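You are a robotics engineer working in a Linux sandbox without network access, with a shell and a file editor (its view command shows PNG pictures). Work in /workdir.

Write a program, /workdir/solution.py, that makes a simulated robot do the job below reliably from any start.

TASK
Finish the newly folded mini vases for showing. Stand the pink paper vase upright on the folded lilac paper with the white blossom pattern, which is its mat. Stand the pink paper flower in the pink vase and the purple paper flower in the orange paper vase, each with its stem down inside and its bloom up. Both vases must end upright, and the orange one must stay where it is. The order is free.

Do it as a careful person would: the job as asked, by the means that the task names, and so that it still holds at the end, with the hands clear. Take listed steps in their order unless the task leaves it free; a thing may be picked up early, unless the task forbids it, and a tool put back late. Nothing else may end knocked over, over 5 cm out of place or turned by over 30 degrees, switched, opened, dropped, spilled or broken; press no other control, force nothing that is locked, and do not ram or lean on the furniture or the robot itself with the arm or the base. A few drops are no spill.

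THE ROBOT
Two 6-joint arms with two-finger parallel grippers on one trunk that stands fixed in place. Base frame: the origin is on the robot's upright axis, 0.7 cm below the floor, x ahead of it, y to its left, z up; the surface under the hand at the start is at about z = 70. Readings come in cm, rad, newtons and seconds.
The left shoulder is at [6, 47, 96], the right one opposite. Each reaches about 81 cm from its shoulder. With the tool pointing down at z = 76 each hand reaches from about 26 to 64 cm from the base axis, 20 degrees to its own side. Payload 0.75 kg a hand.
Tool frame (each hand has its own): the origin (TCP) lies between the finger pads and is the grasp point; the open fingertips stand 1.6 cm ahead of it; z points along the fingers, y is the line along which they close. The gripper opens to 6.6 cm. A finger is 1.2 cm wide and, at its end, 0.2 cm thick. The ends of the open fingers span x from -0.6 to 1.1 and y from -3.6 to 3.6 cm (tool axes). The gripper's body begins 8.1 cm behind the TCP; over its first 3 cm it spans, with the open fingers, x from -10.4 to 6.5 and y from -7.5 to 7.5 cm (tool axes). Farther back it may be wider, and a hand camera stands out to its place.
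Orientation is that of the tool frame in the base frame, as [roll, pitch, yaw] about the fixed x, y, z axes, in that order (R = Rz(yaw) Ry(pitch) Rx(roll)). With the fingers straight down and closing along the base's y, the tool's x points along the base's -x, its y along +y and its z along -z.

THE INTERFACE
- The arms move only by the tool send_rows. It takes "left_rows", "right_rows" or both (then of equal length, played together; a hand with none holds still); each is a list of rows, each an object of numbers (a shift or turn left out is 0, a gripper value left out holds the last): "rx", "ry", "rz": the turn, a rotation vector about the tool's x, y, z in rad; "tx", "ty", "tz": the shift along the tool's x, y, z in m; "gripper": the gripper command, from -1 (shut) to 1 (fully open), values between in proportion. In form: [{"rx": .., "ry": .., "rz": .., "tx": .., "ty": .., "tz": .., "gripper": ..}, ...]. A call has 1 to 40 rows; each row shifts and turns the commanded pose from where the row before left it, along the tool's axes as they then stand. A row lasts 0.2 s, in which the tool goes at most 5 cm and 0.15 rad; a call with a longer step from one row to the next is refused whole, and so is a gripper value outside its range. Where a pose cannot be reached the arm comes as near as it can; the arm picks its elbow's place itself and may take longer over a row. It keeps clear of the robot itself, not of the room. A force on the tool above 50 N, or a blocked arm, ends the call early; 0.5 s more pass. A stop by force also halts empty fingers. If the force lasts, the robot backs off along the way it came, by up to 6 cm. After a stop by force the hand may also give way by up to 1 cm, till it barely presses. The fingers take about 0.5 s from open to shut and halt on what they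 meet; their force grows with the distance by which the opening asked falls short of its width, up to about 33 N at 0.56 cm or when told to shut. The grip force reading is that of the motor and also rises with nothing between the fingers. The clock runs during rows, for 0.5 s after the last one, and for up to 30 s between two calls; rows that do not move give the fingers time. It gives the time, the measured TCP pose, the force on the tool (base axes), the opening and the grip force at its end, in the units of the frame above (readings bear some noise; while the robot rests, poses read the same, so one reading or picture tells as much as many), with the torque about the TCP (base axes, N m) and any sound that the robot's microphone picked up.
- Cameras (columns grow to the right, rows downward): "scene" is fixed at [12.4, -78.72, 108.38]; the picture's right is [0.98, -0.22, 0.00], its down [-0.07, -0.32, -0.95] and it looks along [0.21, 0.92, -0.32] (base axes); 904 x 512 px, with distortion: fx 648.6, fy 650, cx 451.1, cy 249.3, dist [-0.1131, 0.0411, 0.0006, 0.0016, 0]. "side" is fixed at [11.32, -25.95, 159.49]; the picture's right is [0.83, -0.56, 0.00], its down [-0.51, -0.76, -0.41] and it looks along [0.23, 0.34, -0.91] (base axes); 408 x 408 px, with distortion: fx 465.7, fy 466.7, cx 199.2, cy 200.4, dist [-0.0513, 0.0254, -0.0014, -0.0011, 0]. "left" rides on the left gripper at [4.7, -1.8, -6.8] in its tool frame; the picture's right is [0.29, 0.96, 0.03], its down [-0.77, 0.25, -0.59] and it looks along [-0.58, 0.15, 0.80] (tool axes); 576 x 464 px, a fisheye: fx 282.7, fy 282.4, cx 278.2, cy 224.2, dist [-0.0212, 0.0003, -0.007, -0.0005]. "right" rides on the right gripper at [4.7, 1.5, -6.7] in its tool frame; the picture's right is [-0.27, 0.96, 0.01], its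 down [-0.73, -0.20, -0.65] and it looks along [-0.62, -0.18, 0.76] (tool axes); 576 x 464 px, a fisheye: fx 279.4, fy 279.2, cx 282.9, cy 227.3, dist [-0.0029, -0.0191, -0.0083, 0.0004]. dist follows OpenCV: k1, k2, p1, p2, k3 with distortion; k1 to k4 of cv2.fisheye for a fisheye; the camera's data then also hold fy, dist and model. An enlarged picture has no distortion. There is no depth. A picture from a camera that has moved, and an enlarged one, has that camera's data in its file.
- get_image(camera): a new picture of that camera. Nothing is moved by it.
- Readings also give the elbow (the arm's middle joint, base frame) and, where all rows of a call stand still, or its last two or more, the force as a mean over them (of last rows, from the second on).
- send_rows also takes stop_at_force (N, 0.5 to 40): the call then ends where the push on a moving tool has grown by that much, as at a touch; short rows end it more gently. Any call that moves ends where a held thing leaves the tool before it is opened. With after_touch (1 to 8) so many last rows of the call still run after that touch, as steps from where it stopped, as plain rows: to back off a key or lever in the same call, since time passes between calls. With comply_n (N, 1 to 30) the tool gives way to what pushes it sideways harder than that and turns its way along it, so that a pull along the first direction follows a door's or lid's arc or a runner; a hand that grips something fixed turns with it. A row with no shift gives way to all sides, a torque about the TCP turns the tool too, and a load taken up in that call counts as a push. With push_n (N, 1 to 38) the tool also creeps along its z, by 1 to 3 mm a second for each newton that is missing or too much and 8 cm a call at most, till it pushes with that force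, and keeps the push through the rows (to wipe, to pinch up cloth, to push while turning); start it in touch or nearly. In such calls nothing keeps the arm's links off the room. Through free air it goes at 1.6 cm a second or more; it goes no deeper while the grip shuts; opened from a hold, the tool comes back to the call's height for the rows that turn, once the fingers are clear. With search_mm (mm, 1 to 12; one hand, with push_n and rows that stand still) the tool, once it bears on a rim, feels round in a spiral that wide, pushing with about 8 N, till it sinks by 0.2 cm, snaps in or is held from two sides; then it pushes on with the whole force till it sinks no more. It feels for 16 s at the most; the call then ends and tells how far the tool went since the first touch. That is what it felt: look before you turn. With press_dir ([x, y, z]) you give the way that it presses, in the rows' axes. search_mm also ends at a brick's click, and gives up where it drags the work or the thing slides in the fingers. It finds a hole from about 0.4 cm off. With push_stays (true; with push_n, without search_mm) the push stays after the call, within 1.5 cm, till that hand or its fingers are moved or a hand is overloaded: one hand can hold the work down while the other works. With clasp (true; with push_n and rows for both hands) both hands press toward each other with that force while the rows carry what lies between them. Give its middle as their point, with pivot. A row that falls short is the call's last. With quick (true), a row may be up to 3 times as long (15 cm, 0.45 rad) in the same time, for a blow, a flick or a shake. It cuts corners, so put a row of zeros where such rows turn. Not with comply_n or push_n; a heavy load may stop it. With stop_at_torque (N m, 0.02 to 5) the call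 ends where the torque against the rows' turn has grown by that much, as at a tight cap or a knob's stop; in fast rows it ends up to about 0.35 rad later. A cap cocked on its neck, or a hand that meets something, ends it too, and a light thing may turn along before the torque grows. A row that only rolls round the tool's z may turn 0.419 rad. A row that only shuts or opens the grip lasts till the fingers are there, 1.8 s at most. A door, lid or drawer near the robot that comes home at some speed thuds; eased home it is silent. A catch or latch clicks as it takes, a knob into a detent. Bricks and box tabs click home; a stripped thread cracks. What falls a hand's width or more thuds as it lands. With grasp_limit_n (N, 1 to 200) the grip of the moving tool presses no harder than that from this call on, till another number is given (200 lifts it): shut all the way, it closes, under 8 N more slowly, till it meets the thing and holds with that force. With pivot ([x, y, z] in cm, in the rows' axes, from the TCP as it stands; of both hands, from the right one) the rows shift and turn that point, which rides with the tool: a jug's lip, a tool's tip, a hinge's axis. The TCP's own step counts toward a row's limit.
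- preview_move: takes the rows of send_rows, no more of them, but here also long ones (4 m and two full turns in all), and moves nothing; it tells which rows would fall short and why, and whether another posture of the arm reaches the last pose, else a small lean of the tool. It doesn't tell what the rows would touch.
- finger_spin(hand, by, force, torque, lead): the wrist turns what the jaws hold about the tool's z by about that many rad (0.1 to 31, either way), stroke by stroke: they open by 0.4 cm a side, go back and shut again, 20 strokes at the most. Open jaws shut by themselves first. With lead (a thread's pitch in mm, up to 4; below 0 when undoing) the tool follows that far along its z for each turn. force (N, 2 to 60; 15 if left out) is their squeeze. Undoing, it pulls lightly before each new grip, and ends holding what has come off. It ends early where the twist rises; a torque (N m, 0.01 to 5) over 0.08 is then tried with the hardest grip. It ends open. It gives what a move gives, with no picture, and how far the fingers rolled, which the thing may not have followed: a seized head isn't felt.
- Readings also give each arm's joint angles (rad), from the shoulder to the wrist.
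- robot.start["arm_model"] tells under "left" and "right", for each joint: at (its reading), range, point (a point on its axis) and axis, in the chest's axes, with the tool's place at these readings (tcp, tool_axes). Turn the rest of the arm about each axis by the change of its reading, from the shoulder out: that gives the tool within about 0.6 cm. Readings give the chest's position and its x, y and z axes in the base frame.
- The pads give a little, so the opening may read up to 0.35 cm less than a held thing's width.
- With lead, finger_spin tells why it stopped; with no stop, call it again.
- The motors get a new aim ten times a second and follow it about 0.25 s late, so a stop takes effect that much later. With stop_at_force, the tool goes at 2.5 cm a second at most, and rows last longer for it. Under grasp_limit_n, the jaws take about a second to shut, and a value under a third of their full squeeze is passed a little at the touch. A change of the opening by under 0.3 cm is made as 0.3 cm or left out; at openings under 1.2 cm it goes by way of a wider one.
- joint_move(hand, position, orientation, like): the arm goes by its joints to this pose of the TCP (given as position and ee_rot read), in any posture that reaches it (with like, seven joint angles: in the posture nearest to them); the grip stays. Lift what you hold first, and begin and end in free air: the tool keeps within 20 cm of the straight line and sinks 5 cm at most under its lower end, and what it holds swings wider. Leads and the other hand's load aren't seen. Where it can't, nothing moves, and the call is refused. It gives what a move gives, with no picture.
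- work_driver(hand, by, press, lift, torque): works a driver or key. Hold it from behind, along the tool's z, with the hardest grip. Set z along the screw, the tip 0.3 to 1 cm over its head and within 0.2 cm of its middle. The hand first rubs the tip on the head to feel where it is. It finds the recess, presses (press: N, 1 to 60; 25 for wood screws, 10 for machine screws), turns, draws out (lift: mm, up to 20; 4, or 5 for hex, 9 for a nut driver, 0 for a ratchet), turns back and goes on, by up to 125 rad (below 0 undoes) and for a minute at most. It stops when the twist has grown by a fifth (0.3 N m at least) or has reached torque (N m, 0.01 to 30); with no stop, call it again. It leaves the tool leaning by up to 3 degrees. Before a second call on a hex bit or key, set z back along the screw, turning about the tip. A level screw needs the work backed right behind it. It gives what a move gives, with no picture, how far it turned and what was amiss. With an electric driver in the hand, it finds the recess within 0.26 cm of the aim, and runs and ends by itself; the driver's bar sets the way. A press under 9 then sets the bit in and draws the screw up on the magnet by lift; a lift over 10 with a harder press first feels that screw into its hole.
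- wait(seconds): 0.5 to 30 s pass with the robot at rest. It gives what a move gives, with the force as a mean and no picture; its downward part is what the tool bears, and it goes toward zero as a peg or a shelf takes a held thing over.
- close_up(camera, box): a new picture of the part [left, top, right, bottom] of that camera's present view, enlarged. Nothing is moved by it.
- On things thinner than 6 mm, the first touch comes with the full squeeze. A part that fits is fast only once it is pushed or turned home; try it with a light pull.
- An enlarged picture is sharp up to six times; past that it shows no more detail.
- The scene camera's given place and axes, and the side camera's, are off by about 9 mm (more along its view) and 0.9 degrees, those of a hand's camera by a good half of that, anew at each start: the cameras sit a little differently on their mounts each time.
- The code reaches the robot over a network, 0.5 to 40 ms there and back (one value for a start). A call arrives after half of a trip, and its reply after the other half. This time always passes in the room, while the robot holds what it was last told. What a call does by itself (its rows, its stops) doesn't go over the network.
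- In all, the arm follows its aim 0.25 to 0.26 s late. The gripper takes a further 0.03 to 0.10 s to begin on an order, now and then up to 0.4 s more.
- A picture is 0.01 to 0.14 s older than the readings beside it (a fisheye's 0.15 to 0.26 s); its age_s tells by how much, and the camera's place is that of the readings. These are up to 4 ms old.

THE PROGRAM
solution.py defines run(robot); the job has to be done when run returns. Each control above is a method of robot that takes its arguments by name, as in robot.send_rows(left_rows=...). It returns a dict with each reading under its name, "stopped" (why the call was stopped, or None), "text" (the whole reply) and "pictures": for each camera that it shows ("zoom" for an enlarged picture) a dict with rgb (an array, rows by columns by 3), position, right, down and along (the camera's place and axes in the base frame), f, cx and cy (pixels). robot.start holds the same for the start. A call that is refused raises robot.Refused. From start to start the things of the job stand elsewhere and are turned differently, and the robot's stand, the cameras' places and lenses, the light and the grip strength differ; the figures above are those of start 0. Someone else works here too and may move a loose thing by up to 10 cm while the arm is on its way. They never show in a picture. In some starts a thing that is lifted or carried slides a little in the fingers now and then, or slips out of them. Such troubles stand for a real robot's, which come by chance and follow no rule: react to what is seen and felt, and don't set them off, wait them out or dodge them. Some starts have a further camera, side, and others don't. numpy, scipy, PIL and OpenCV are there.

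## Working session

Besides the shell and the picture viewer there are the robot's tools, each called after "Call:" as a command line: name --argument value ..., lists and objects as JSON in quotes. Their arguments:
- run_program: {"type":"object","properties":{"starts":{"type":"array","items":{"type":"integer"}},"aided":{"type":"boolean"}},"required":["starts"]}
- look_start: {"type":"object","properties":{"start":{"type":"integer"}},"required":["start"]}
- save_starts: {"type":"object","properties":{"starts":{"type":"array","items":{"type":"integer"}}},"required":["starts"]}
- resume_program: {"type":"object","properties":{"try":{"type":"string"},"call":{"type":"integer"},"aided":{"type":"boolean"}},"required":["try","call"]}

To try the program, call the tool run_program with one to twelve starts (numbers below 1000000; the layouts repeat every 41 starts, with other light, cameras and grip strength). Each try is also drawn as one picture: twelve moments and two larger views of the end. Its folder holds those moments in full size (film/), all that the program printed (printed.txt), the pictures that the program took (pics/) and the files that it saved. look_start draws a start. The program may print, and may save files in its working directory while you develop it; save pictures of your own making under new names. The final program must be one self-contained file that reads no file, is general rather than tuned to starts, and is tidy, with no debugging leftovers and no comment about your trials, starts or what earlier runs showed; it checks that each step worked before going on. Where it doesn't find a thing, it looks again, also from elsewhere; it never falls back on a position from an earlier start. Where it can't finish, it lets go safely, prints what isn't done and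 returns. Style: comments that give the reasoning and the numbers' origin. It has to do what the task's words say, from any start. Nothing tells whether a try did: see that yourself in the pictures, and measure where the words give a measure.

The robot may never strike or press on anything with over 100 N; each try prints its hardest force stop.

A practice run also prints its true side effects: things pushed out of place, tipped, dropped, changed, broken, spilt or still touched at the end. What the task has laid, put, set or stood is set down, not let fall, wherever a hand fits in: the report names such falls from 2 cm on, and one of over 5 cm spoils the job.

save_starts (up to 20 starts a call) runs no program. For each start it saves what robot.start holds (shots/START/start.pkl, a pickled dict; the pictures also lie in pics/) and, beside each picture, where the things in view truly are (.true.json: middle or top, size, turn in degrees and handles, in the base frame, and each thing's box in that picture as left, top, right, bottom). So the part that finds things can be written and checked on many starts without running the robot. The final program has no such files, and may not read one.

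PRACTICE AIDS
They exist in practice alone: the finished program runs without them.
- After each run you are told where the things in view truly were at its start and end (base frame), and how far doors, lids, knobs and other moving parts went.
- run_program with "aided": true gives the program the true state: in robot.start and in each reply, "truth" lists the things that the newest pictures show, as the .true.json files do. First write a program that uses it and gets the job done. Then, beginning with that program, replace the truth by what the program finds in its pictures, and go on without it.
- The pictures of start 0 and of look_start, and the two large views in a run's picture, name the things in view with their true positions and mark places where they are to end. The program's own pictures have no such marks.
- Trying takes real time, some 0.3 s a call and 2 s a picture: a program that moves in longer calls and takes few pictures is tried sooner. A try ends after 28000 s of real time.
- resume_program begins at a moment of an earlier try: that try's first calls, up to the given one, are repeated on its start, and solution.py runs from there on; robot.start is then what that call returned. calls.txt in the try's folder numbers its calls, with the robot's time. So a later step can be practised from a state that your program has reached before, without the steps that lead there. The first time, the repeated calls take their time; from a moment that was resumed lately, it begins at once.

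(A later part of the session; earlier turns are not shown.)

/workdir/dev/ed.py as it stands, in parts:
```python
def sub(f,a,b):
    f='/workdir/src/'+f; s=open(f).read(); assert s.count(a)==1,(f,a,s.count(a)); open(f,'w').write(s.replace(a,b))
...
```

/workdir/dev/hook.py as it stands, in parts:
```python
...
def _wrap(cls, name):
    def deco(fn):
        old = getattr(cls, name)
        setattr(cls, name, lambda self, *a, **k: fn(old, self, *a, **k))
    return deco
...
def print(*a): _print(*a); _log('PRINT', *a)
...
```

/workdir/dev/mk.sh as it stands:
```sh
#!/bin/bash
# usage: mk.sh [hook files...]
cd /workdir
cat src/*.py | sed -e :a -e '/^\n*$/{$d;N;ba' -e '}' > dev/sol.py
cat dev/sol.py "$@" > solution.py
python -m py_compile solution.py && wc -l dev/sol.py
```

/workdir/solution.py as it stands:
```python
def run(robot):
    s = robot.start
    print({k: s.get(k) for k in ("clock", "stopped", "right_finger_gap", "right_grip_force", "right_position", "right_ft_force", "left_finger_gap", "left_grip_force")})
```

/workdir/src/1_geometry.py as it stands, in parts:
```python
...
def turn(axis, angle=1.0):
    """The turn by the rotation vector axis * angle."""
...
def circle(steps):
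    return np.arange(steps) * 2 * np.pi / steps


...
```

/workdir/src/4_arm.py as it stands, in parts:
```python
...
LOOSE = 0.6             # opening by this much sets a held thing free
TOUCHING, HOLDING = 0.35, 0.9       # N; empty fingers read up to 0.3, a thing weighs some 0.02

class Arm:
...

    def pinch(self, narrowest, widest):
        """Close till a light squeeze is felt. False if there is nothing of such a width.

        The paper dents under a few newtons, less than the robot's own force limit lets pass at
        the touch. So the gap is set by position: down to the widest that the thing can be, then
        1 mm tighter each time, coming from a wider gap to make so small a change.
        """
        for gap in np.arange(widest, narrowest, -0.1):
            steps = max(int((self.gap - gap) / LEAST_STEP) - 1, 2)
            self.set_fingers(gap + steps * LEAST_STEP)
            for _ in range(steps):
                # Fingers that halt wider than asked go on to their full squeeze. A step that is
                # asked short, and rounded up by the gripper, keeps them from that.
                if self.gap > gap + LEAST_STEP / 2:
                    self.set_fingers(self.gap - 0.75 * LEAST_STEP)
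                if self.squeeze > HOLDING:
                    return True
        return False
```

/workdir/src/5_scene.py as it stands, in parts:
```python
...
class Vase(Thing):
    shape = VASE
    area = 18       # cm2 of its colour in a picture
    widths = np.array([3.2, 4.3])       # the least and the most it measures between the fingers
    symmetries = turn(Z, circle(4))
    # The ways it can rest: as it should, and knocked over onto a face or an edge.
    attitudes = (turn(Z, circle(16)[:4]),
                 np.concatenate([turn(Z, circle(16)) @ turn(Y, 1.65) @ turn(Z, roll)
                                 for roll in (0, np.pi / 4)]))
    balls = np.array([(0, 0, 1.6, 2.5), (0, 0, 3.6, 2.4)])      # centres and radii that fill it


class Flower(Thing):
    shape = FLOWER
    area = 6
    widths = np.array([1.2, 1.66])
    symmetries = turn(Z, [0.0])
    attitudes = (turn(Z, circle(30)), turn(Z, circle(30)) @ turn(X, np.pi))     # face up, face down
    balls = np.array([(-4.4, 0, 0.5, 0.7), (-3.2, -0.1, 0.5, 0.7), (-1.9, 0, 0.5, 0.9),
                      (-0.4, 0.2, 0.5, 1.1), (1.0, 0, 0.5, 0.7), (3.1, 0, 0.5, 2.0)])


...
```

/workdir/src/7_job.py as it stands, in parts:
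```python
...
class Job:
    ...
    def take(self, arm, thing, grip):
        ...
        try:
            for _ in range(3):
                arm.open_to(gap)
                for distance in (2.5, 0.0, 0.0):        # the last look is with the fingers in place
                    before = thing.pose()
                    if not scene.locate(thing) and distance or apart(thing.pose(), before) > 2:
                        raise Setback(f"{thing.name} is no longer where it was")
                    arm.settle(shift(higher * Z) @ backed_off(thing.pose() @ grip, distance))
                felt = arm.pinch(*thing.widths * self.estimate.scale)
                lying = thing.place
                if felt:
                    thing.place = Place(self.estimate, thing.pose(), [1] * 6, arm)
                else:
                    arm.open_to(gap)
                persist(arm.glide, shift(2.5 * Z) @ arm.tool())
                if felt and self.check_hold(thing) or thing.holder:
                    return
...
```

Call:
resume_program --try "047_start210" --call 55

```text
start 210: the program ran to its end; ended at 55 s after 0 calls; force stops 0; side effects: pink vase is still touched; pink vase lies mostly off the cloth; picture: runs/050_start210/film.png
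truly, at the start (base frame, cm): pink paper vase middle [34.6, -16.1, 71.9], turned 86.0 degrees; lilac blossom paper middle [53.3, -6.6, 69.6], its own corners [[57.2, 0.0, 69.5], [56.2, -13.8, 69.5], [56.1, -13.8, 69.5], [57.1, 0.0, 69.5]], 51% lying open; purple paper flower middle [34.2, 12.3, 70.0], turned -153.0 degrees; orange paper vase top [56.9, 12.0, 69.6], turned 93.0 degrees; pink paper flower middle [58.0, -16.0, 70.0], turned -173.0 degrees; pink paper vase top [34.6, -16.1, 69.6], turned 86.0 degrees; bone folder middle [45.1, -29.8, 69.7], turned 34.0 degrees; orange paper vase middle [56.9, 12.0, 71.9], turned 93.0 degrees; eraser middle [49.7, -36.2, 70.0], turned -101.0 degrees; cotton swab middle [60.9, 7.5, 73.2], turned -141.0 degrees; cotton swab middle [61.1, 6.7, 73.2], turned -50.0 degrees; cotton swab middle [61.4, 6.3, 73.6], turned -25.0 degrees; cotton swab middle [61.3, 6.7, 73.2], turned -94.0 degrees; cotton swab middle [61.7, 7.0, 73.2], turned -107.0 degrees; cotton swab middle [61.7, 6.4, 73.1], turned -133.0 degrees; cotton swab middle [62.0, 7.0, 72.9], turned -93.0 degrees
truly, at the end (base frame, cm): pink paper vase middle [34.7, -16.0, 71.9], turned 87.0 degrees; lilac blossom paper middle [53.3, -6.6, 69.6], its own corners [[57.2, 0.0, 69.5], [56.2, -13.8, 69.5], [56.1, -13.8, 69.5], [57.1, 0.0, 69.5]], 51% lying open; purple paper flower middle [34.2, 12.3, 70.0], turned -153.0 degrees; orange paper vase top [56.9, 12.0, 69.6], turned 93.0 degrees; pink paper flower middle [58.0, -16.0, 70.0], turned -173.0 degrees; pink paper vase top [34.7, -16.0, 69.6], turned 87.0 degrees; bone folder middle [45.1, -29.8, 69.7], turned 34.0 degrees; eraser middle [49.7, -36.2, 70.0], turned -101.0 degrees; yellow paper cube figure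 middle [63.7, -23.4, 70.7], turned -44.0 degrees; red paper cube figure middle [67.5, -18.5, 70.5], turned -105.0 degrees; wooden plaque middle [45.4, -47.6, 69.7], turned -71.0 degrees; cotton swab middle [61.7, 7.0, 73.2], turned -107.0 degrees; red paper vase middle [61.8, 6.9, 71.6], turned -84.0 degrees; cotton swab middle [62.1, 6.7, 72.9], turned -67.0 degrees; orange paper vase middle [56.9, 12.0, 71.9], turned 93.0 degrees; cotton swab middle [62.0, 7.0, 72.9], turned -93.0 degrees
{'clock': 55.0, 'stopped': None, 'right_finger_gap': 3.82, 'right_grip_force': 1.0, 'right_position': [33.58, -16.26, 70.96], 'right_ft_force': [-3.6, -2.7, 4.4], 'left_finger_gap': 6.59, 'left_grip_force': 0.1}
```

```bash
cd /workdir && cat > dev/exp13.py <<'EOF'

def run(robot):
    s = robot.start; gap = s["right_finger_gap"]; out = []
    def go(g):
        nonlocal gap
        r = robot.send_rows(right_rows=[{"gripper": 2 * g / 6.6 - 1}]); up = g > gap; gap = r["right_finger_gap"]
        out.append(f"{'^' * up}{gap}:{r['right_grip_force']}{'S' if r['stopped'] else ''}")
        if not up and r['right_grip_force'] > .25:
            for _ in range(2):
                r = robot.wait(seconds=0.5); gap = r["right_finger_gap"]; out.append(f"w{gap}:{r['right_grip_force']}")
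    for k in range(7):
        t = 3.93 - 0.1 * k
        steps = max(int((gap - t) / .3) - 1, 2)
        go(t + steps * .3)
        for _ in range(steps):
            if gap > t + .15: go(gap - .225)
        out.append('\n')
    print(' '.join(out))
EOF
cp dev/exp13.py solution.py
```

```text
(no output)
```

Call:
resume_program --try "047_start210" --call 45

```text
start 210: the program ran to its end; ended at 76 s after 34 calls; force stops 0; side effects: pink vase broken; pink vase is still touched; pink vase lies mostly off the cloth; picture: runs/051_start210/film.png
truly, at the start (base frame, cm): pink paper vase middle [34.6, -16.1, 71.9], turned 86.0 degrees; lilac blossom paper middle [53.3, -6.6, 69.6], its own corners [[57.2, 0.0, 69.5], [56.2, -13.8, 69.5], [56.1, -13.8, 69.5], [57.1, 0.0, 69.5]], 51% lying open; purple paper flower middle [34.2, 12.3, 70.0], turned -153.0 degrees; orange paper vase top [56.9, 12.0, 69.6], turned 93.0 degrees; pink paper flower middle [58.0, -16.0, 70.0], turned -173.0 degrees; pink paper vase top [34.6, -16.1, 69.6], turned 86.0 degrees; bone folder middle [45.1, -29.8, 69.7], turned 34.0 degrees; orange paper vase middle [56.9, 12.0, 71.9], turned 93.0 degrees; eraser middle [49.7, -36.2, 70.0], turned -101.0 degrees; cotton swab middle [60.9, 7.5, 73.2], turned -141.0 degrees; cotton swab middle [61.1, 6.7, 73.2], turned -50.0 degrees; cotton swab middle [61.4, 6.3, 73.6], turned -25.0 degrees; cotton swab middle [61.3, 6.7, 73.2], turned -94.0 degrees; cotton swab middle [61.7, 7.0, 73.2], turned -107.0 degrees; cotton swab middle [61.7, 6.4, 73.1], turned -133.0 degrees; cotton swab middle [62.0, 7.0, 72.9], turned -93.0 degrees
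truly, at the end (base frame, cm): pink paper vase middle [34.5, -16.0, 71.9], turned 87.0 degrees; lilac blossom paper middle [53.3, -6.6, 69.6], its own corners [[57.2, 0.0, 69.5], [56.2, -13.8, 69.5], [56.1, -13.8, 69.5], [57.1, 0.0, 69.5]], 51% lying open; purple paper flower middle [34.2, 12.3, 70.0], turned -153.0 degrees; orange paper vase top [56.9, 12.0, 69.6], turned 93.0 degrees; pink paper flower middle [58.0, -16.0, 70.0], turned -173.0 degrees; pink paper vase top [34.5, -16.0, 69.6], turned 87.0 degrees; bone folder middle [45.1, -29.8, 69.7], turned 34.0 degrees; eraser middle [49.7, -36.2, 70.0], turned -101.0 degrees; yellow paper cube figure middle [63.7, -23.4, 70.7], turned -44.0 degrees; red paper cube figure middle [67.5, -18.5, 70.5], turned -105.0 degrees; wooden plaque middle [45.4, -47.6, 69.7], turned -71.0 degrees; cotton swab middle [61.7, 7.0, 73.2], turned -107.0 degrees; red paper vase middle [61.8, 6.9, 71.6], turned -84.0 degrees; cotton swab middle [62.1, 6.7, 72.9], turned -67.0 degrees; orange paper vase middle [56.9, 12.0, 71.9], turned 93.0 degrees; cotton swab middle [62.0, 7.0, 72.9], turned -93.0 degrees
5.4:0.1 5.1:0.0 4.81:0.0 4.49:0.1 4.2:0.0 3.91:0.1 
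 ^4.41:0.0 4.09:0.2 3.82:0.9 w3.82:1.0 w3.82:0.9 
 ^4.33:0.0 4.01:0.0 3.74:1.0 w3.74:0.7 w3.74:1.4 
 ^4.24:0.0 3.95:0.1 3.67:1.0S w3.67:1.2 w3.67:1.2 
 ^4.18:0.0 3.86:0.0 3.57:1.4S w3.57:2.7 w3.57:2.1 
 ^4.05:0.0 3.78:0.0 3.51:0.1S 
 ^3.91:0.0 3.61:0.0 3.34:0.5 w3.34:0.6 w3.34:0.8
```

```bash
cd /workdir && sed -i 's/for k in range(7):/for k in (0, 1, 1, 2, 1, 2.7, 2, 1):/' dev/exp13.py && cp dev/exp13.py solution.py; for f in runs/0{39,40,43,45}_start*/log.txt; do awk -v n=$(echo $f | sed 's/runs.//; s/_start/:/; s/.log.txt//') '/MOVE/{ if(o!="") print o; o=""; v=($0 ~ /flower/)} /pinch/&&v{p=$0; sub(/.*pinch /,"",p); sub(/ d .*/,"",p); sub(/ True/,"",p); split(p,a," "); o=o" "a[2]" "a[4]a[5]" F"} /held.* F /&&v{o=o" "$NF} END{print o}' $f; done | awk '{printf "%s %s F %s %s | ", $1,$2,$4,$NF; if(NR%4==0) print ""}'
```

```text
1.65:0.0 1.59:1.2 F 1.3 0.8 | 1.69:0.1 1.61:1.0 F 0.2 0.4 | 1.60:0.2 1.56:2.2 F 1.9 2.2 | 1.60:0.9 1.56:2.6 F 2.5 2.0 | 
1.27:0.3 1.23:1.2 F 1.7 1.6 | 1.60:0.5 1.58:2.3 F 2.2 2.5 | 1.66:0.0 1.59:1.4 F 0.7 0.4 | 1.62:0.1 1.59:1.9 F 1.6 1.2 | 
1.61:0.1 1.59:1.4 F 1.3 1.3 | 1.68:0.0 1.61:1.4 F 1.0 0.6 | 1.61:0.4 1.59:1.8 F 2.4 2.1 | 1.60:0.2 1.57:1.4 F 1.6 1.9 | 
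0.97:0.3 0.97:0.2False F 1.58:0.1 1.4 | 1.58:0.8 1.54:1.8 F 1.7 2.4 | 1.64:0.1 1.58:1.1 F 1.1 2.1 | 1.67:0.0 1.61:1.0 F 0.9 0.7 | 
1.61:0.9 1.54:3.6 F 3.3 3.1 | 1.64:0.0 1.58:1.5 F 1.0 1.2 | 1.64:0.0 1.58:1.6 F 0.8 1.1 | 1.59:0.9 1.59:1.5 F 2.0 1.3 | 
1.64:0.1 1.59:1.6 F 1.3 1.3 | 1.61:0.6 1.57:1.9 F 2.4 2.1 | 2.99:1.0 F F 1.09:0.0 0.7 | 1.62:0.1 1.55:1.3 F 1.6 1.2 | 
1.70:0.0 1.56:2.3 F 1.9 2.2 | 1.62:0.1 1.59:1.7 F 1.6 1.7 | 1.62:0.0 1.59:2.1 F 2.1 1.9 | 1.61:0.8 1.56:3.4 F 3.7 4.3 | 
1.61:0.7 1.59:1.6 F 2.0 1.4 | 1.60:0.6 1.58:1.6 F 2.0 1.4 | 1.64:0.0 1.58:1.6 F 1.9 1.6 | 1.61:0.0 1.58:1.6 F 1.5 1.9 | 
1.63:0.0 1.58:1.0 F 1.4 1.6 | 1.58:0.9 1.55:2.2 F 2.4 2.3 | 1.65:0.0 1.60:1.6 F 0.9 1.1 | 1.62:0.8 1.55:4.4 F 4.0 4.2 | 
1.66:0.2 1.58:1.7 F 1.6 2.0 | 1.58:0.6 1.58:2.1 F 1.8 2.7 | 1.66:0.1 1.58:1.1 F 1.1 1.4 | 1.69:0.0 1.58:1.1 F 1.9 1.1 | 
1.62:0.8 1.58:1.9 F 1.4 2.3 | 1.62:0.1 1.56:4.4 F 4.0 3.5 | 1.62:0.0 1.57:1.6 F 1.2 1.4 | 1.65:0.1 1.58:1.1 F 1.4 0.7 | 
1.62:0.5 1.56:2.0 F 1.0 1.3 | 1.59:0.6 1.56:2.7 F 2.4 1.7 | 1.68:0.1 1.61:1.0 F 0.2 0.6 | 1.60:0.6 1.56:1.9 F 1.9 1.5 | 
1.64:0.0 1.58:1.0 F 1.6 0.8 | 1.73:0.0 1.61:1.1 F 1.1 0.9 | 1.62:0.2 1.58:1.7 F 1.7 1.4 | 1.62:0.1 1.57:1.1 F 1.0 1.3 | 
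1.61:0.2 1.59:1.7 F 1.5 1.6 | 1.08:0.1 0.97:0.0False F 1.57:0.6 1.9 | 1.10:0.0 1.00:0.1False F 1.28:0.2 1.6 | 1.60:0.7 1.58:1.8 F 1.7 1.8 | 
1.62:0.0 1.60:1.4 F 1.2 1.5 | 2.23:0.1 1.76:2.8 F 2.2 2.7 | 1.64:0.0 1.60:1.1 F 0.7 1.6 | 1.70:0.4 1.66:1.4 F 1.5 1.7 | 
1.62:0.1 1.54:3.7 F 3.9 3.9 | 1.62:0.1 1.58:1.1 F 1.5 1.5 | 1.60:0.0 1.57:1.4 F 1.4 1.5 | 1.72:0.1 1.57:1.5 F 2.2 1.9 | 
1.63:0.0 1.59:1.0 F 1.0 1.4 | 1.63:0.0 1.59:1.2 F 1.6 0.6 | 1.60:0.1 1.55:2.1 F 1.9 2.1 | 2.22:0.9 1.73:1.4 F 0.1 2.0 | 
1.61:0.1 1.58:2.4 F 1.1 1.7 | 1.61:0.9 1.58:1.7 F 1.7 2.1 | 1.60:0.6 1.57:1.6 F 1.8 1.4 | 1.63:0.1 1.60:1.5 F 1.4 1.7 | 
1.59:0.9 1.56:2.6 F 2.4 2.2 | 1.60:0.9 1.56:2.2 F 2.2 2.0 | 1.61:0.4 1.57:1.7 F 2.0 1.8 | 1.61:0.8 1.57:2.4 F 1.4 1.9 | 
1.62:0.1 1.58:2.0 F 2.4 1.8 | 1.05:0.0 0.84:0.0False F  F | 1.66:0.0 1.59:1.0 F 1.7 1.4 | 1.66:0.0 1.59:1.4 F 1.4 1.0 | 
1.64:0.1 1.60:1.4 F 1.8 1.5 | 2.80:0.1 2.25:1.9 F 0.1 1.9 | 1.60:0.8 1.57:2.0 F 2.3 2.7 | 1.60:0.7 1.54:2.6 F 1.6 2.4 | 
1.62:0.2 1.58:1.4 F 1.5 1.1 | 1.63:0.0 1.58:2.0 F 1.3 1.4 | 1.63:0.0 1.58:1.5 F 1.5 1.9 | 1.59:0.8 1.56:2.2 F 2.6 2.6 | 
1.57:0.2 1.55:2.7 F 2.6 2.1 | 1.64:0.0 1.59:1.1 F 0.8 0.7 | 1.58:0.5 1.58:1.1 F 1.2 2.0 | 1.59:0.6 1.58:1.6 F 1.6 1.4 | 
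1.68:0.2 1.61:1.0 F 0.5 0.7 | 1.61:0.3 1.57:1.9 F 2.4 2.3 | 1.66:0.1 1.61:1.2 F 1.1 0.8 | 1.68:0.1 1.60:1.1 F 0.1 0.4 | 
1.71:0.1 1.57:1.7 F 1.3 1.1 | 1.64:0.0 1.60:1.0 F 1.9 1.2 | 1.63:0.6 1.55:3.8 F 3.2 3.6 | 1.64:0.0 1.57:1.5 F 1.1 0.8 | 
1.64:0.1 1.58:1.0 F 0.8 1.8 | 1.62:0.0 1.57:1.0 F 1.0 0.6 | 1.65:0.1 1.60:1.8 F 2.5 1.7 | 1.64:0.1 1.59:1.6 F 1.1 1.1 | 
1.61:0.9 1.54:2.3 F 2.5 2.8 | 1.57:0.9 1.53:3.6 F 3.9 3.1 | 1.62:0.2 1.57:1.5 F 1.3 1.6 | 1.64:0.1 1.57:1.6 F 0.9 1.1 | 
1.60:0.5 1.60:1.6 F 2.0 1.4 | 1.61:0.5 1.57:3.3 F 2.5 3.2 | 1.63:0.0 1.60:1.0 F 1.0 1.1 | 1.62:0.7 1.59:3.3 F 3.1 2.3 | 
```

Call:
resume_program --try "047_start210" --call 45

```text
start 210: the program ran to its end; ended at 76 s after 37 calls; force stops 0; side effects: pink vase is still touched; pink vase lies mostly off the cloth; picture: runs/052_start210/film.png
truly, at the start (base frame, cm): pink paper vase middle [34.6, -16.1, 71.9], turned 86.0 degrees; lilac blossom paper middle [53.3, -6.6, 69.6], its own corners [[57.2, 0.0, 69.5], [56.2, -13.8, 69.5], [56.1, -13.8, 69.5], [57.1, 0.0, 69.5]], 51% lying open; purple paper flower middle [34.2, 12.3, 70.0], turned -153.0 degrees; orange paper vase top [56.9, 12.0, 69.6], turned 93.0 degrees; pink paper flower middle [58.0, -16.0, 70.0], turned -173.0 degrees; pink paper vase top [34.6, -16.1, 69.6], turned 86.0 degrees; bone folder middle [45.1, -29.8, 69.7], turned 34.0 degrees; orange paper vase middle [56.9, 12.0, 71.9], turned 93.0 degrees; eraser middle [49.7, -36.2, 70.0], turned -101.0 degrees; cotton swab middle [60.9, 7.5, 73.2], turned -141.0 degrees; cotton swab middle [61.1, 6.7, 73.2], turned -50.0 degrees; cotton swab middle [61.4, 6.3, 73.6], turned -25.0 degrees; cotton swab middle [61.3, 6.7, 73.2],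 turned -94.0 degrees; cotton swab middle [61.7, 7.0, 73.2], turned -107.0 degrees; cotton swab middle [61.7, 6.4, 73.1], turned -133.0 degrees; cotton swab middle [62.0, 7.0, 72.9], turned -93.0 degrees
truly, at the end (base frame, cm): pink paper vase middle [34.7, -16.0, 71.9], turned 87.0 degrees; lilac blossom paper middle [53.3, -6.6, 69.6], its own corners [[57.2, 0.0, 69.5], [56.2, -13.8, 69.5], [56.1, -13.8, 69.5], [57.1, 0.0, 69.5]], 51% lying open; purple paper flower middle [34.2, 12.3, 70.0], turned -153.0 degrees; orange paper vase top [56.9, 12.0, 69.6], turned 93.0 degrees; pink paper flower middle [58.0, -16.0, 70.0], turned -173.0 degrees; pink paper vase top [34.7, -16.0, 69.6], turned 87.0 degrees; bone folder middle [45.1, -29.8, 69.7], turned 34.0 degrees; eraser middle [49.7, -36.2, 70.0], turned -101.0 degrees; yellow paper cube figure middle [63.7, -23.4, 70.7], turned -44.0 degrees; red paper cube figure middle [67.5, -18.5, 70.5], turned -105.0 degrees; wooden plaque middle [45.4, -47.6, 69.7], turned -71.0 degrees; cotton swab middle [61.7, 7.0, 73.2], turned -107.0 degrees; red paper vase middle [61.8, 6.9, 71.6], turned -84.0 degrees; cotton swab middle [62.1, 6.7, 72.9], turned -67.0 degrees; orange paper vase middle [56.9, 12.0, 71.9], turned 93.0 degrees; cotton swab middle [62.0, 7.0, 72.9], turned -93.0 degrees
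5.4:0.1 5.1:0.0 4.81:0.0 4.49:0.1 4.2:0.0 3.91:0.1 
 ^4.41:0.0 4.09:0.2 3.82:0.9 w3.82:1.0 w3.82:0.9 
 ^4.41:0.0 4.12:0.0 3.82:0.6 w3.82:0.3 w3.82:1.0 
 ^4.33:0.0 4.03:0.1 3.76:0.7 w3.76:0.7 w3.76:1.1 
 ^4.45:0.1 4.16:0.0 3.84:0.0 
 ^4.24:0.0 3.95:0.0 3.67:0.8 w3.67:1.0 w3.67:0.8 
 ^4.39:0.1 4.07:0.0 3.8:0.4 w3.8:0.8 w3.8:0.4 
 ^4.41:0.0 4.09:0.0 3.8:0.2
```

```bash
cd /workdir && PYTHONPATH=dev python - <<'EOF'
from ed import *
A='4_arm.py'
sub(A,'TOUCHING, HOLDING = 0.35, 0.9       # N; empty fingers read up to 0.3, a thing weighs some 0.02','TOUCHING = 0.35         # N; empty fingers read up to 0.3')
sub(A,'''    def pinch(self, narrowest, widest):
        """Close till a light squeeze is felt. False if there is nothing of such a width.
''','''    def pinch(self, narrowest, widest, squeeze):
        """Close till this squeeze is felt. False if there is nothing of such a width.
''')
sub(A,'if self.squeeze > HOLDING:','if self.squeeze > squeeze:')
sub('7_job.py','arm.pinch(*thing.widths * self.estimate.scale)','arm.pinch(*thing.widths * self.estimate.scale, thing.squeeze)')
S='5_scene.py'
sub(S,'''    symmetries = turn(Z, circle(4))
''','''    # It weighs some 0.02 N. Its sides give by 2 mm at about 0.8 N, and past that it is crushed.
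    squeeze = 0.55
    symmetries = turn(Z, circle(4))
''')
sub(S,'''    widths = np.array([1.2, 1.66])
''','''    widths = np.array([1.2, 1.66])
    squeeze = 0.9       # it is stiffer than a vase, and must not swing under its bloom's weight
''')
EOF
cat > dev/vaseonly.py <<'EOF'

@_wrap(Job, '__init__')
def _(old, self, robot):
    old(self, robot); self.steps = self.steps[:1]
EOF
dev/mk.sh dev/hook.py dev/vaseonly.py
```

```text
1628 dev/sol.py
```

Call:
run_program --starts '[210,87,28,21,27,140,159,31,8,26]' --aided true

```text
start 210: the program ran to its end; ended at 112 s after 114 calls; force stops 0; side effects: pink vase broken; picture: runs/053_start210/film.png
truly, at the start (base frame, cm): pink paper vase middle [34.6, -16.1, 71.9], turned 86.0 degrees; lilac blossom paper middle [53.3, -6.6, 69.6], its own corners [[57.2, 0.0, 69.5], [56.2, -13.8, 69.5], [56.1, -13.8, 69.5], [57.1, 0.0, 69.5]], 51% lying open; purple paper flower middle [34.2, 12.3, 70.0], turned -153.0 degrees; orange paper vase top [56.9, 12.0, 69.6], turned 93.0 degrees; pink paper flower middle [58.0, -16.0, 70.0], turned -173.0 degrees; pink paper vase top [34.6, -16.1, 69.6], turned 86.0 degrees; bone folder middle [45.1, -29.8, 69.7], turned 34.0 degrees; orange paper vase middle [56.9, 12.0, 71.9], turned 93.0 degrees; eraser middle [49.7, -36.2, 70.0], turned -101.0 degrees; cotton swab middle [60.9, 7.5, 73.2], turned -141.0 degrees; cotton swab middle [61.1, 6.7, 73.2], turned -50.0 degrees; cotton swab middle [61.4, 6.3, 73.6], turned -25.0 degrees; cotton swab middle [61.3, 6.7, 73.2], turned -94.0 degrees; cotton swab middle [61.7, 7.0, 73.2], turned -107.0 degrees; cotton swab middle [61.7, 6.4, 73.1], turned -133.0 degrees; cotton swab middle [62.0, 7.0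, 72.9], turned -93.0 degrees
truly, at the end (base frame, cm): pink paper vase middle [53.3, -6.8, 72.0], turned -35.0 degrees; lilac blossom paper middle [53.3, -6.6, 69.6], its own corners [[57.2, 0.0, 69.5], [56.1, -13.8, 69.5], [56.1, -13.8, 69.5], [57.1, 0.0, 69.5]], 51% lying open; purple paper flower middle [34.2, 12.3, 70.0], turned -153.0 degrees; orange paper vase top [56.9, 12.0, 69.6], turned 93.0 degrees; pink paper flower middle [58.0, -16.0, 70.0], turned -173.0 degrees; pink paper vase top [53.2, -6.8, 69.8], turned -35.0 degrees; red origami paper middle [51.3, 36.1, 69.5], its own corners [[44.4, 43.0, 69.5], [44.3, 29.2, 69.8], [58.2, 29.2, 69.5], [58.2, 43.0, 69.8]], 100% lying open
Both vases are ready for showing.

start 87: the program ran to its end; ended at 121 s after 110 calls; force stops 0; side effects: none; picture: runs/053_start87/film.png
truly, at the start (base frame, cm): pink paper vase middle [34.6, -16.1, 71.9], turned 86.0 degrees; lilac blossom paper middle [53.3, -6.6, 69.6], its own corners [[57.2, 0.0, 69.5], [56.2, -13.8, 69.5], [56.1, -13.8, 69.5], [57.1, 0.0, 69.5]], 51% lying open; purple paper flower middle [34.2, 12.3, 70.0], turned -153.0 degrees; orange paper vase top [56.9, 12.0, 69.6], turned 93.0 degrees; pink paper flower middle [58.0, -16.0, 70.0], turned -173.0 degrees; pink paper vase top [34.6, -16.1, 69.6], turned 86.0 degrees; bone folder middle [45.1, -29.8, 69.7], turned 34.0 degrees; orange paper vase middle [56.9, 12.0, 71.9], turned 93.0 degrees; eraser middle [49.7, -36.2, 70.0], turned -101.0 degrees; cotton swab middle [60.9, 7.5, 73.2], turned -141.0 degrees; cotton swab middle [61.4, 6.3, 73.6], turned -25.0 degrees; cotton swab middle [61.1, 6.7, 73.2], turned -50.0 degrees; cotton swab middle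 [61.3, 6.7, 73.2], turned -94.0 degrees; cotton swab middle [61.7, 7.0, 73.2], turned -107.0 degrees; cotton swab middle [61.7, 6.4, 73.1], turned -133.0 degrees; cotton swab middle [62.0, 7.0, 72.9], turned -93.0 degrees
truly, at the end (base frame, cm): pink paper vase middle [53.2, -6.7, 72.0], turned -33.0 degrees; lilac blossom paper middle [53.3, -6.6, 69.6], its own corners [[57.2, 0.0, 69.5], [56.1, -13.8, 69.5], [56.1, -13.8, 69.5], [57.2, 0.0, 69.5]], 51% lying open; purple paper flower middle [34.2, 12.3, 70.0], turned -153.0 degrees; orange paper vase top [56.9, 12.0, 69.6], turned 93.0 degrees; pink paper flower middle [58.0, -16.0, 70.0], turned -173.0 degrees; pink paper vase top [53.0, -6.7, 69.8], turned -33.0 degrees; bone folder middle [45.1, -29.8, 69.7], turned 34.0 degrees; eraser middle [49.7, -36.2, 70.0], turned -101.0 degrees; red origami paper middle [51.3, 36.1, 69.5], its own corners [[44.4, 43.0, 69.5], [44.3, 29.2, 69.8], [58.2, 29.2, 69.5], [58.2, 43.0, 69.8]], 100% lying open
Both vases are ready for showing.

start 28: the program ran to its end; ended at 114 s after 117 calls; force stops 0; side effects: none; picture: runs/053_start28/film.png
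truly, at the start (base frame, cm): pink paper vase middle [33.6, -1.0, 71.3], turned -167.0 degrees; lilac blossom paper middle [51.7, -5.5, 68.8], its own corners [[55.4, 1.3, 68.7], [54.7, -12.6, 68.7], [54.6, -12.6, 68.7], [55.4, 1.3, 68.7]], 51% lying open; purple paper flower middle [25.1, 9.5, 69.2], turned -22.0 degrees; orange paper vase top [42.9, 8.9, 68.8], turned -58.0 degrees; pink paper flower middle [26.6, -14.3, 69.2], turned 11.0 degrees; pink paper vase top [33.6, -1.0, 68.8], turned -167.0 degrees; bone folder middle [46.1, -26.6, 68.9], turned -20.0 degrees; orange paper vase middle [42.9, 8.9, 71.3], turned -58.0 degrees; cotton swab middle [55.3, 16.2, 72.8], turned -26.0 degrees; cotton swab middle [55.0, 16.6, 72.4], turned -51.0 degrees; cotton swab middle [54.9, 17.4, 72.4], turned -142.0 degrees; cotton swab middle [55.1, 17.2, 72.4], turned -24.0 degrees; cotton swab middle [55.3, 16.6, 72.4], turned -94.0 degrees; cotton swab middle [55.4, 16.4, 72.4], turned 22.0 degrees; cotton swab middle [55.4, 17.0, 72.5], turned -110.0 degrees; cotton swab middle [55.7, 16.9, 72.4], turned -108.0 degrees
truly, at the end (base frame, cm): pink paper vase middle [51.7, -5.4, 71.4], turned 102.0 degrees; lilac blossom paper middle [51.7, -5.5, 68.7], its own corners [[55.4, 1.3, 68.7], [54.7, -12.6, 68.7], [54.7, -12.6, 68.7], [55.4, 1.3, 68.7]], 51% lying open; purple paper flower middle [25.1, 9.5, 69.2], turned -22.0 degrees; orange paper vase top [42.9, 8.9, 68.8], turned -58.0 degrees; pink paper flower middle [26.6, -14.3, 69.2], turned 11.0 degrees; pink paper vase top [51.6, -5.4, 69.0], turned 102.0 degrees
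truly, parts that move: ink pad lid turns from 0 (shut) to 120 (open) degrees: -0 at the start, -0 to -0 on the way, -0 at the end
Both vases are ready for showing.

start 21: the program ran to its end; ended at 141 s after 120 calls; force stops 0; side effects: none; picture: runs/053_start21/film.png
truly, at the start (base frame, cm): pink paper vase middle [38.2, 4.2, 72.8], turned -101.0 degrees; lilac blossom paper middle [49.7, 7.6, 70.2], its own corners [[52.6, 14.9, 70.0], [53.6, 0.8, 70.0], [53.6, 0.8, 70.1], [52.6, 14.9, 70.1]], 51% lying open; purple paper flower middle [24.3, 15.7, 70.6], turned -96.0 degrees; orange paper vase top [32.6, 14.6, 70.2], turned -158.0 degrees; pink paper flower middle [48.9, -6.8, 70.6], turned 40.0 degrees; pink paper vase top [38.2, 4.2, 70.2], turned -101.0 degrees; cotton swab middle [58.3, 21.7, 73.8], turned -32.0 degrees; cotton swab middle [58.0, 22.8, 73.4], turned -149.0 degrees; cotton swab middle [58.0, 22.0, 73.4], turned -58.0 degrees; cotton swab middle [58.2, 22.6, 73.4], turned -30.0 degrees; orange paper vase middle [32.6, 14.6, 72.8], turned -158.0 degrees; cotton swab middle [58.3, 22.0, 73.4], turned -101.0 degrees; cotton swab middle [58.5, 22.4, 73.5], turned -117.0 degrees; cotton swab middle [58.3, 21.8, 73.5], turned 15.0 degrees; cotton swab middle [58.7, 23.0, 73.4], turned -35.0 degrees; cotton swab middle [58.8, 22.5, 73.5], turned -61.0 degrees
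truly, at the end (base frame, cm): pink paper vase middle [49.8, 7.4, 72.9], turned -147.0 degrees; lilac blossom paper middle [49.7, 7.6, 70.1], its own corners [[52.6, 14.9, 70.0], [53.6, 0.8, 70.0], [53.6, 0.8, 70.1], [52.6, 14.9, 70.1]], 51% lying open; purple paper flower middle [24.3, 15.7, 70.6], turned -96.0 degrees; orange paper vase top [32.6, 14.6, 70.2], turned -158.0 degrees; pink paper flower middle [48.9, -6.8, 70.6], turned 40.0 degrees; pink paper vase top [49.7, 7.4, 70.3], turned -147.0 degrees; red origami paper middle [41.4, 50.6, 70.0], its own corners [[33.4, 56.6, 70.0], [35.4, 42.6, 70.3], [49.4, 44.6, 70.0], [47.4, 58.6, 70.3]], 100% lying open; bone folder middle [41.2, -20.0, 70.3], turned 144.0 degrees; wooden plaque middle [41.8, -34.5, 70.2], turned -102.0 degrees; green origami paper middle [40.5, 70.0, 70.0], its own corners [[33.6, 77.2, 70.4], [33.3, 63.0, 70.0], [47.5, 62.8, 70.4], [47.7, 76.9, 70.0]], 100% lying open; orange paper vase middle [32.6, 14.6, 72.8], turned -158.0 degrees
truly, parts that move: ink pad lid turns from 0 (shut) to 120 (open) degrees: -0 at the start, -0 to -0 on the way, -0 at the end
Both vases are ready for showing.

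start 27: the program ran to its end; ended at 127 s after 120 calls; force stops 0; side effects: none; picture: runs/053_start27/film.png
truly, at the start (base frame, cm): pink paper vase middle [30.5, -8.3, 72.6], turned 150.0 degrees; lilac blossom paper middle [49.8, -4.4, 70.3], its own corners [[52.8, 2.8, 70.1], [53.7, -11.3, 70.1], [53.6, -11.3, 70.2], [52.8, 2.8, 70.2]], 51% lying open; purple paper flower middle [22.5, 4.4, 70.6], turned -26.0 degrees; orange paper vase top [49.9, 5.0, 70.3], turned 90.0 degrees; pink paper flower middle [50.1, -19.3, 70.6], turned 14.0 degrees; pink paper vase top [30.5, -8.3, 70.3], turned 150.0 degrees; bone folder middle [45.1, -29.4, 70.4], turned -28.0 degrees; yellow paper cube figure middle [64.5, -21.4, 71.4], turned -105.0 degrees; red paper cube figure middle [66.0, -14.2, 71.3], turned -27.0 degrees; orange paper vase middle [49.9, 5.0, 72.6], turned 90.0 degrees; eraser middle [56.1, -44.0, 70.6], turned -76.0 degrees; black felt pen cap middle [61.9, -40.4, 70.7], turned -81.0 degrees; wooden plaque middle [41.4, -47.9, 70.3], turned -38.0 degrees; cotton swab middle [58.1, 11.4, 74.4], turned -30.0 degrees; cotton swab middle [57.9, 11.7, 74.0], turned -55.0 degrees; cotton swab middle [57.8, 12.6, 73.9], turned -147.0 degrees
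truly, at the end (base frame, cm): pink paper vase middle [49.8, -4.7, 72.8], turned 48.0 degrees; lilac blossom paper middle [49.9, -4.4, 70.2], its own corners [[52.9, 2.8, 70.1], [53.7, -11.3, 70.1], [53.7, -11.3, 70.2], [52.9, 2.8, 70.2]], 51% lying open; purple paper flower middle [22.5, 4.4, 70.6], turned -26.0 degrees; orange paper vase top [49.9, 5.0, 70.3], turned 90.0 degrees; pink paper flower middle [50.1, -19.3, 70.6], turned 14.0 degrees; pink paper vase top [49.7, -4.7, 70.4], turned 48.0 degrees; bone folder middle [45.1, -29.4, 70.4], turned -28.0 degrees; wooden plaque middle [41.4, -47.9, 70.3], turned -38.0 degrees; red origami paper middle [42.1, 38.7, 70.2], its own corners [[34.2, 44.9, 70.1], [36.0, 30.8, 70.5], [50.0, 32.6, 70.1], [48.2, 46.6, 70.5]], 100% lying open; wooden plaque middle [41.0, -60.6, 70.3], turned -91.0 degrees; eraser middle [56.1, -44.0, 70.6], turned -76.0 degrees
Both vases are ready for showing.

start 140: the program ran to its end; ended at 111 s after 109 calls; force stops 0; side effects: none; picture: runs/053_start140/film.png
truly, at the start (base frame, cm): pink paper vase middle [46.0, 8.0, 83.5], turned -35.0 degrees; lilac blossom paper middle [66.8, 15.0, 80.8], its own corners [[70.1, 23.2, 80.7], [71.1, 7.3, 80.7], [71.1, 7.3, 80.7], [70.1, 23.2, 80.7]], 51% lying open; purple paper flower middle [30.9, 29.8, 81.2], turned 174.0 degrees; orange paper vase top [37.9, 18.6, 80.8], turned -164.0 degrees; pink paper flower middle [41.2, -17.3, 81.2], turned 103.0 degrees; pink paper vase top [46.0, 8.0, 80.8], turned -35.0 degrees; orange paper vase middle [37.9, 18.6, 83.5], turned -164.0 degrees; bone folder middle [62.0, -12.5, 81.0], turned 14.0 degrees; wooden plaque middle [55.4, -27.7, 80.9], turned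 -85.0 degrees; cotton swab middle [63.4, 31.0, 85.1], turned -61.0 degrees; cotton swab middle [63.3, 31.5, 84.7], turned -87.0 degrees; cotton swab middle [63.5, 31.2, 84.7], turned -14.0 degrees; cotton swab middle [63.5, 31.4, 84.7], turned -130.0 degrees; cotton swab middle [63.8, 30.7, 84.7], turned -117.0 degrees; cotton swab middle [63.7, 30.9, 84.6], turned -170.0 degrees; cotton swab middle [63.9, 31.7, 84.7], turned -146.0 degrees
truly, at the end (base frame, cm): pink paper vase middle [66.7, 14.7, 83.6], turned -71.0 degrees; lilac blossom paper middle [66.8, 15.0, 80.7], its own corners [[70.2, 23.2, 80.7], [71.1, 7.3, 80.7], [71.1, 7.3, 80.7], [70.2, 23.2, 80.7]], 51% lying open; purple paper flower middle [30.9, 29.8, 81.2], turned 174.0 degrees; orange paper vase top [37.9, 18.6, 80.8], turned -164.0 degrees; pink paper flower middle [41.2, -17.3, 81.2], turned 103.0 degrees; pink paper vase top [66.7, 14.7, 81.0], turned -71.0 degrees; orange paper vase middle [37.9, 18.6, 83.5], turned -164.0 degrees; wooden plaque middle [55.4, -27.7, 80.9], turned -85.0 degrees
Both vases are ready for showing.

start 159: the program ran to its end; ended at 103 s after 109 calls; force stops 0; side effects: none; picture: runs/053_start159/film.png
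truly, at the start (base frame, cm): pink paper vase middle [27.0, 0.2, 73.8], turned -28.0 degrees; lilac blossom paper middle [49.5, 4.8, 71.1], its own corners [[52.9, 12.0, 71.0], [52.9, -2.3, 71.0], [52.8, -2.3, 71.0], [52.9, 12.0, 71.0]], 51% lying open; purple paper flower middle [36.6, 2.8, 71.6], turned 129.0 degrees; orange paper vase top [36.9, 12.9, 71.2], turned -50.0 degrees; pink paper flower middle [30.3, -11.6, 71.6], turned -119.0 degrees; pink paper vase top [27.0, 0.2, 71.2], turned -28.0 degrees; bone folder middle [47.2, -22.6, 71.2], turned -147.0 degrees; wooden plaque middle [39.5, -32.6, 71.2], turned -88.0 degrees; eraser middle [51.8, -31.1, 71.5], turned -58.0 degrees; cotton swab middle [52.3, 18.3, 74.4], turned -115.0 degrees; cotton swab middle [52.6, 18.2, 74.4], turned 4.0 degrees; cotton swab middle [53.2, 17.5, 74.8], turned 2.0 degrees; cotton swab middle [53.2, 18.9, 74.4], turned -17.0 degrees; cotton swab middle [52.8, 17.6, 74.4], turned -23.0 degrees; cotton swab middle [53.2, 18.2, 74.4], turned -80.0 degrees; beige paper flower middle [58.7, 18.1, 76.2], turned -97.0 degrees
truly, at the end (base frame, cm): pink paper vase middle [49.0, 4.6, 73.9], turned 47.0 degrees; lilac blossom paper middle [49.5, 4.8, 71.0], its own corners [[52.9, 12.0, 71.0], [52.9, -2.3, 71.0], [52.9, -2.3, 71.1], [52.9, 12.0, 71.0]], 51% lying open; purple paper flower middle [35.4, -3.7, 71.6], turned 130.0 degrees; orange paper vase top [36.9, 12.9, 71.2], turned -50.0 degrees; pink paper flower middle [30.3, -11.6, 71.6], turned -119.0 degrees; pink paper vase top [48.9, 4.6, 71.3], turned 47.0 degrees; red origami paper middle [44.2, 48.6, 71.0], its own corners [[36.6, 55.2, 71.0], [37.6, 41.0, 71.3], [51.8, 42.0, 71.0], [50.9, 56.2, 71.3]],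 100% lying open; orange paper vase middle [36.9, 12.9, 73.8], turned -50.0 degrees; cotton swab middle [52.3, 18.3, 74.4], turned -115.0 degrees; cotton swab middle [52.6, 18.2, 74.4], turned 4.0 degrees; cotton swab middle [53.2, 18.2, 74.4], turned -80.0 degrees; cotton swab middle [52.8, 17.6, 74.4], turned -23.0 degrees; cotton swab middle [53.0, 17.8, 74.4], turned -67.0 degrees; cotton swab middle [53.2, 17.5, 74.8], turned 2.0 degrees; cotton swab middle [53.6, 18.1, 74.2], turned -41.0 degrees; cotton swab middle [53.4, 17.6, 74.3], turned -106.0 degrees
truly, parts that move: ink pad lid turns from 0 (shut) to 120 (open) degrees: -0 at the start, -0 to -0 on the way, -0 at the end
Both vases are ready for showing.

start 31: the program ran to its end; ended at 113 s after 116 calls; force stops 0; side effects: none; picture: runs/053_start31/film.png
truly, at the start (base frame, cm): pink paper vase middle [53.5, 48.9, 79.8], turned -146.0 degrees; lilac blossom paper middle [69.1, 37.3, 77.1], its own corners [[71.9, 45.5, 77.0], [73.8, 30.1, 77.0], [73.8, 30.1, 77.0], [71.9, 45.5, 77.0]], 51% lying open; purple paper flower middle [39.1, 56.1, 77.5], turned 178.0 degrees; orange paper vase top [57.3, 61.4, 77.2], turned -141.0 degrees; pink paper flower middle [56.1, 20.2, 77.5], turned -79.0 degrees; pink paper vase top [53.5, 48.9, 77.2], turned -146.0 degrees; bone folder middle [64.0, 3.4, 77.3], turned -136.0 degrees; wooden plaque middle [61.8, -10.6, 77.2], turned -23.0 degrees; orange paper vase middle [57.3, 61.4, 79.8], turned -141.0 degrees
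truly, at the end (base frame, cm): pink paper vase middle [68.9, 37.4, 79.9], turned 155.0 degrees; lilac blossom paper middle [69.2, 37.3, 77.1], its own corners [[71.9, 45.5, 77.0], [73.8, 30.1, 77.0], [73.8, 30.1, 77.0], [71.9, 45.5, 77.0]], 51% lying open; purple paper flower middle [39.1, 56.1, 77.5], turned 178.0 degrees; orange paper vase top [57.3, 61.4, 77.2], turned -141.0 degrees; pink paper flower middle [56.1, 20.2, 77.5], turned -79.0 degrees; pink paper vase top [68.8, 37.4, 77.3], turned 155.0 degrees; orange paper vase middle [57.3, 61.4, 79.8], turned -141.0 degrees
Both vases are ready for showing.

start 8: the program ran to its end; ended at 114 s after 112 calls; force stops 0; side effects: none; picture: runs/053_start8/film.png
truly, at the start (base frame, cm): pink paper vase middle [43.7, -32.0, 79.8], turned 176.0 degrees; lilac blossom paper middle [68.7, -37.3, 77.2], its own corners [[71.8, -29.3, 77.1], [73.1, -44.6, 77.1], [73.1, -44.6, 77.1], [71.7, -29.3, 77.1]], 51% lying open; purple paper flower middle [35.5, -11.7, 77.6], turned -176.0 degrees; orange paper vase top [45.1, -3.5, 77.3], turned -133.0 degrees; pink paper flower middle [56.2, -51.8, 77.6], turned -108.0 degrees; pink paper vase top [43.7, -32.0, 77.3], turned 176.0 degrees; orange paper vase middle [45.1, -3.5, 79.8], turned -133.0 degrees; red origami paper middle [58.9, 9.2, 77.1], its own corners [[50.1, 15.6, 77.1], [52.5, 0.4, 77.4], [67.7, 2.8, 77.1], [65.3, 18.0, 77.4]], 100% lying open; cotton swab middle [68.8, -11.1, 81.1], turned -90.0 degrees; cotton swab middle [69.0, -10.3, 81.2], turned 24.0 degrees; cotton swab middle [69.1, -11.0, 81.1], turned 29.0 degrees; cotton swab middle [69.6, -11.5, 81.2], turned 2.0 degrees; cotton swab middle [69.7, -11.3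, 81.2], turned -42.0 degrees; cotton swab middle [70.1, -11.5, 81.6], turned 27.0 degrees
truly, at the end (base frame, cm): pink paper vase middle [68.5, -36.9, 80.0], turned -99.0 degrees; lilac blossom paper middle [68.8, -37.3, 77.2], its own corners [[71.8, -29.3, 77.1], [73.1, -44.6, 77.1], [73.1, -44.6, 77.1], [71.8, -29.3, 77.1]], 51% lying open; purple paper flower middle [35.5, -11.7, 77.6], turned -176.0 degrees; orange paper vase top [45.1, -3.5, 77.3], turned -133.0 degrees; pink paper flower middle [56.2, -51.8, 77.6], turned -108.0 degrees; pink paper vase top [68.4, -36.9, 77.4], turned -99.0 degrees; orange paper vase middle [45.1, -3.5, 79.8], turned -133.0 degrees
Both vases are ready for showing.

start 26: the program ran to its end; ended at 108 s after 111 calls; force stops 0; side effects: none; picture: runs/053_start26/film.png
truly, at the start (base frame, cm): pink paper vase middle [53.5, 9.3, 84.1], turned -18.0 degrees; lilac blossom paper middle [67.6, 13.0, 81.2], its own corners [[71.0, 21.2, 81.0], [71.9, 5.2, 81.0], [71.9, 5.2, 81.1], [70.9, 21.2, 81.1]], 51% lying open; purple paper flower middle [28.4, 35.7, 81.7], turned 18.0 degrees; orange paper vase top [64.0, 32.6, 81.2], turned -58.0 degrees; pink paper flower middle [49.6, -4.6, 81.7], turned 165.0 degrees; pink paper vase top [53.5, 9.3, 81.2], turned -18.0 degrees; orange paper vase middle [64.0, 32.6, 84.1], turned -58.0 degrees; cotton swab middle [70.2, 34.1, 84.6], turned -167.0 degrees; cotton swab middle [70.3, 33.9, 84.8], turned -114.0 degrees; cotton swab middle [70.6, 34.3, 84.7], turned -95.0 degrees; cotton swab middle [70.6, 34.6, 84.8], turned -140.0 degrees
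truly, at the end (base frame, cm): pink paper vase middle [67.4, 12.9, 84.2], turned 18.0 degrees; lilac blossom paper middle [67.6, 13.0, 81.1], its own corners [[71.0, 21.2, 81.0], [71.9, 5.2, 81.0], [71.9, 5.2, 81.1], [71.0, 21.2, 81.1]], 51% lying open; purple paper flower middle [28.4, 35.7, 81.7], turned 18.0 degrees; orange paper vase top [64.0, 32.6, 81.2], turned -58.0 degrees; pink paper flower middle [49.6, -4.6, 81.7], turned 165.0 degrees; pink paper vase top [67.3, 12.9, 81.4], turned 18.0 degrees
Both vases are ready for showing.
```

```bash
cd /workdir && dev/mk.sh; r=$(ls runs | tail -1 | cut -c1-3); for d in runs/${r}_start*; do echo "$(basename $d) $(grep -E 'pinch|held|PRINT|CRASH' $d/log.txt | grep -v 'held thing left\|ready for' | sed -E 's/^\[[^]]*\] *//; s/note pink vase held (True|False).* TRUE off \[[^]]*\]/\1/; s/ z \[[^]]*\]//; s/ d .*//' | tr '\n' '|')"; done
```

```text
1628 dev/sol.py
053_start140 pinch 4.33:0.0 4.07:0.4 4.16:0.0 3.92:1.2 True|True tilt 0 tip [1.31, -1.22, 1.18] F 1.5|True tilt 2 tip [1.29, -1.27, 1.2] F 1.7|
053_start159 pinch 4.31:0.2 4.05:0.0 4.23:0.1 3.99:0.9 True|True tilt 0 tip [-1.28, 0.07, 0.78] F 0.6|True tilt 1 tip [-1.28, 0.06, 0.81] F 1.4|
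053_start21 pinch 4.44:0.1 4.13:0.1 4.34:0.2 4.06:0.9 True|True tilt 0 tip [-0.05, -1.23, 0.85] F 0.7|True tilt 1 tip [-0.03, -1.24, 0.88] F 0.7|
053_start210 pinch 4.08:0.1 3.78:0.5 3.99:0.1 3.69:1.0 True|True tilt 0 tip [-0.96, 1.21, 1.2] F 1.1|True tilt 1 tip [-0.91, 1.25, 1.37] F 0.9|
053_start26 pinch 4.24:0.1 3.98:0.1 4.15:0.1 3.92:0.6 True|True tilt 0 tip [-1.61, -1.63, 1.45] F 0.7|True tilt 0 tip [-1.61, -1.64, 1.46] F 0.4|
053_start27 pinch 4.24:0.1 3.93:0.4 4.04:0.1 3.77:2.2 True|True tilt 0 tip [1.21, 1.22, 1.27] F 2.0|True tilt 1 tip [1.25, 1.18, 1.24] F 2.5|
053_start28 pinch 4.12:0.1 3.82:0.0 4.02:0.0 3.75:0.7 True|True tilt 0 tip [1.84, -0.01, 1.1] F 1.3|True tilt 0 tip [1.89, -0.02, 1.09] F 0.7|
053_start31 pinch 4.34:0.1 4.07:0.4 4.17:0.0 3.94:1.7 True|True tilt 0 tip [1.32, 1.32, 1.29] F 1.2|True tilt 0 tip [1.32, 1.31, 1.29] F 1.3|
053_start8 pinch 4.22:0.1 3.95:0.5 4.14:0.1 3.88:0.9 True|True tilt 0 tip [1.31, -1.39, 1.22] F 1.2|True tilt 1 tip [1.37, -1.44, 1.2] F 1.0|
053_start87 pinch 4.67:0.0 4.33:0.1 4.55:0.1 4.22:0.9 True|True tilt 0 tip [-1.09, 1.05, 0.92] F 0.5|True tilt 1 tip [-1.07, 1.08, 0.94] F 1.1|
```

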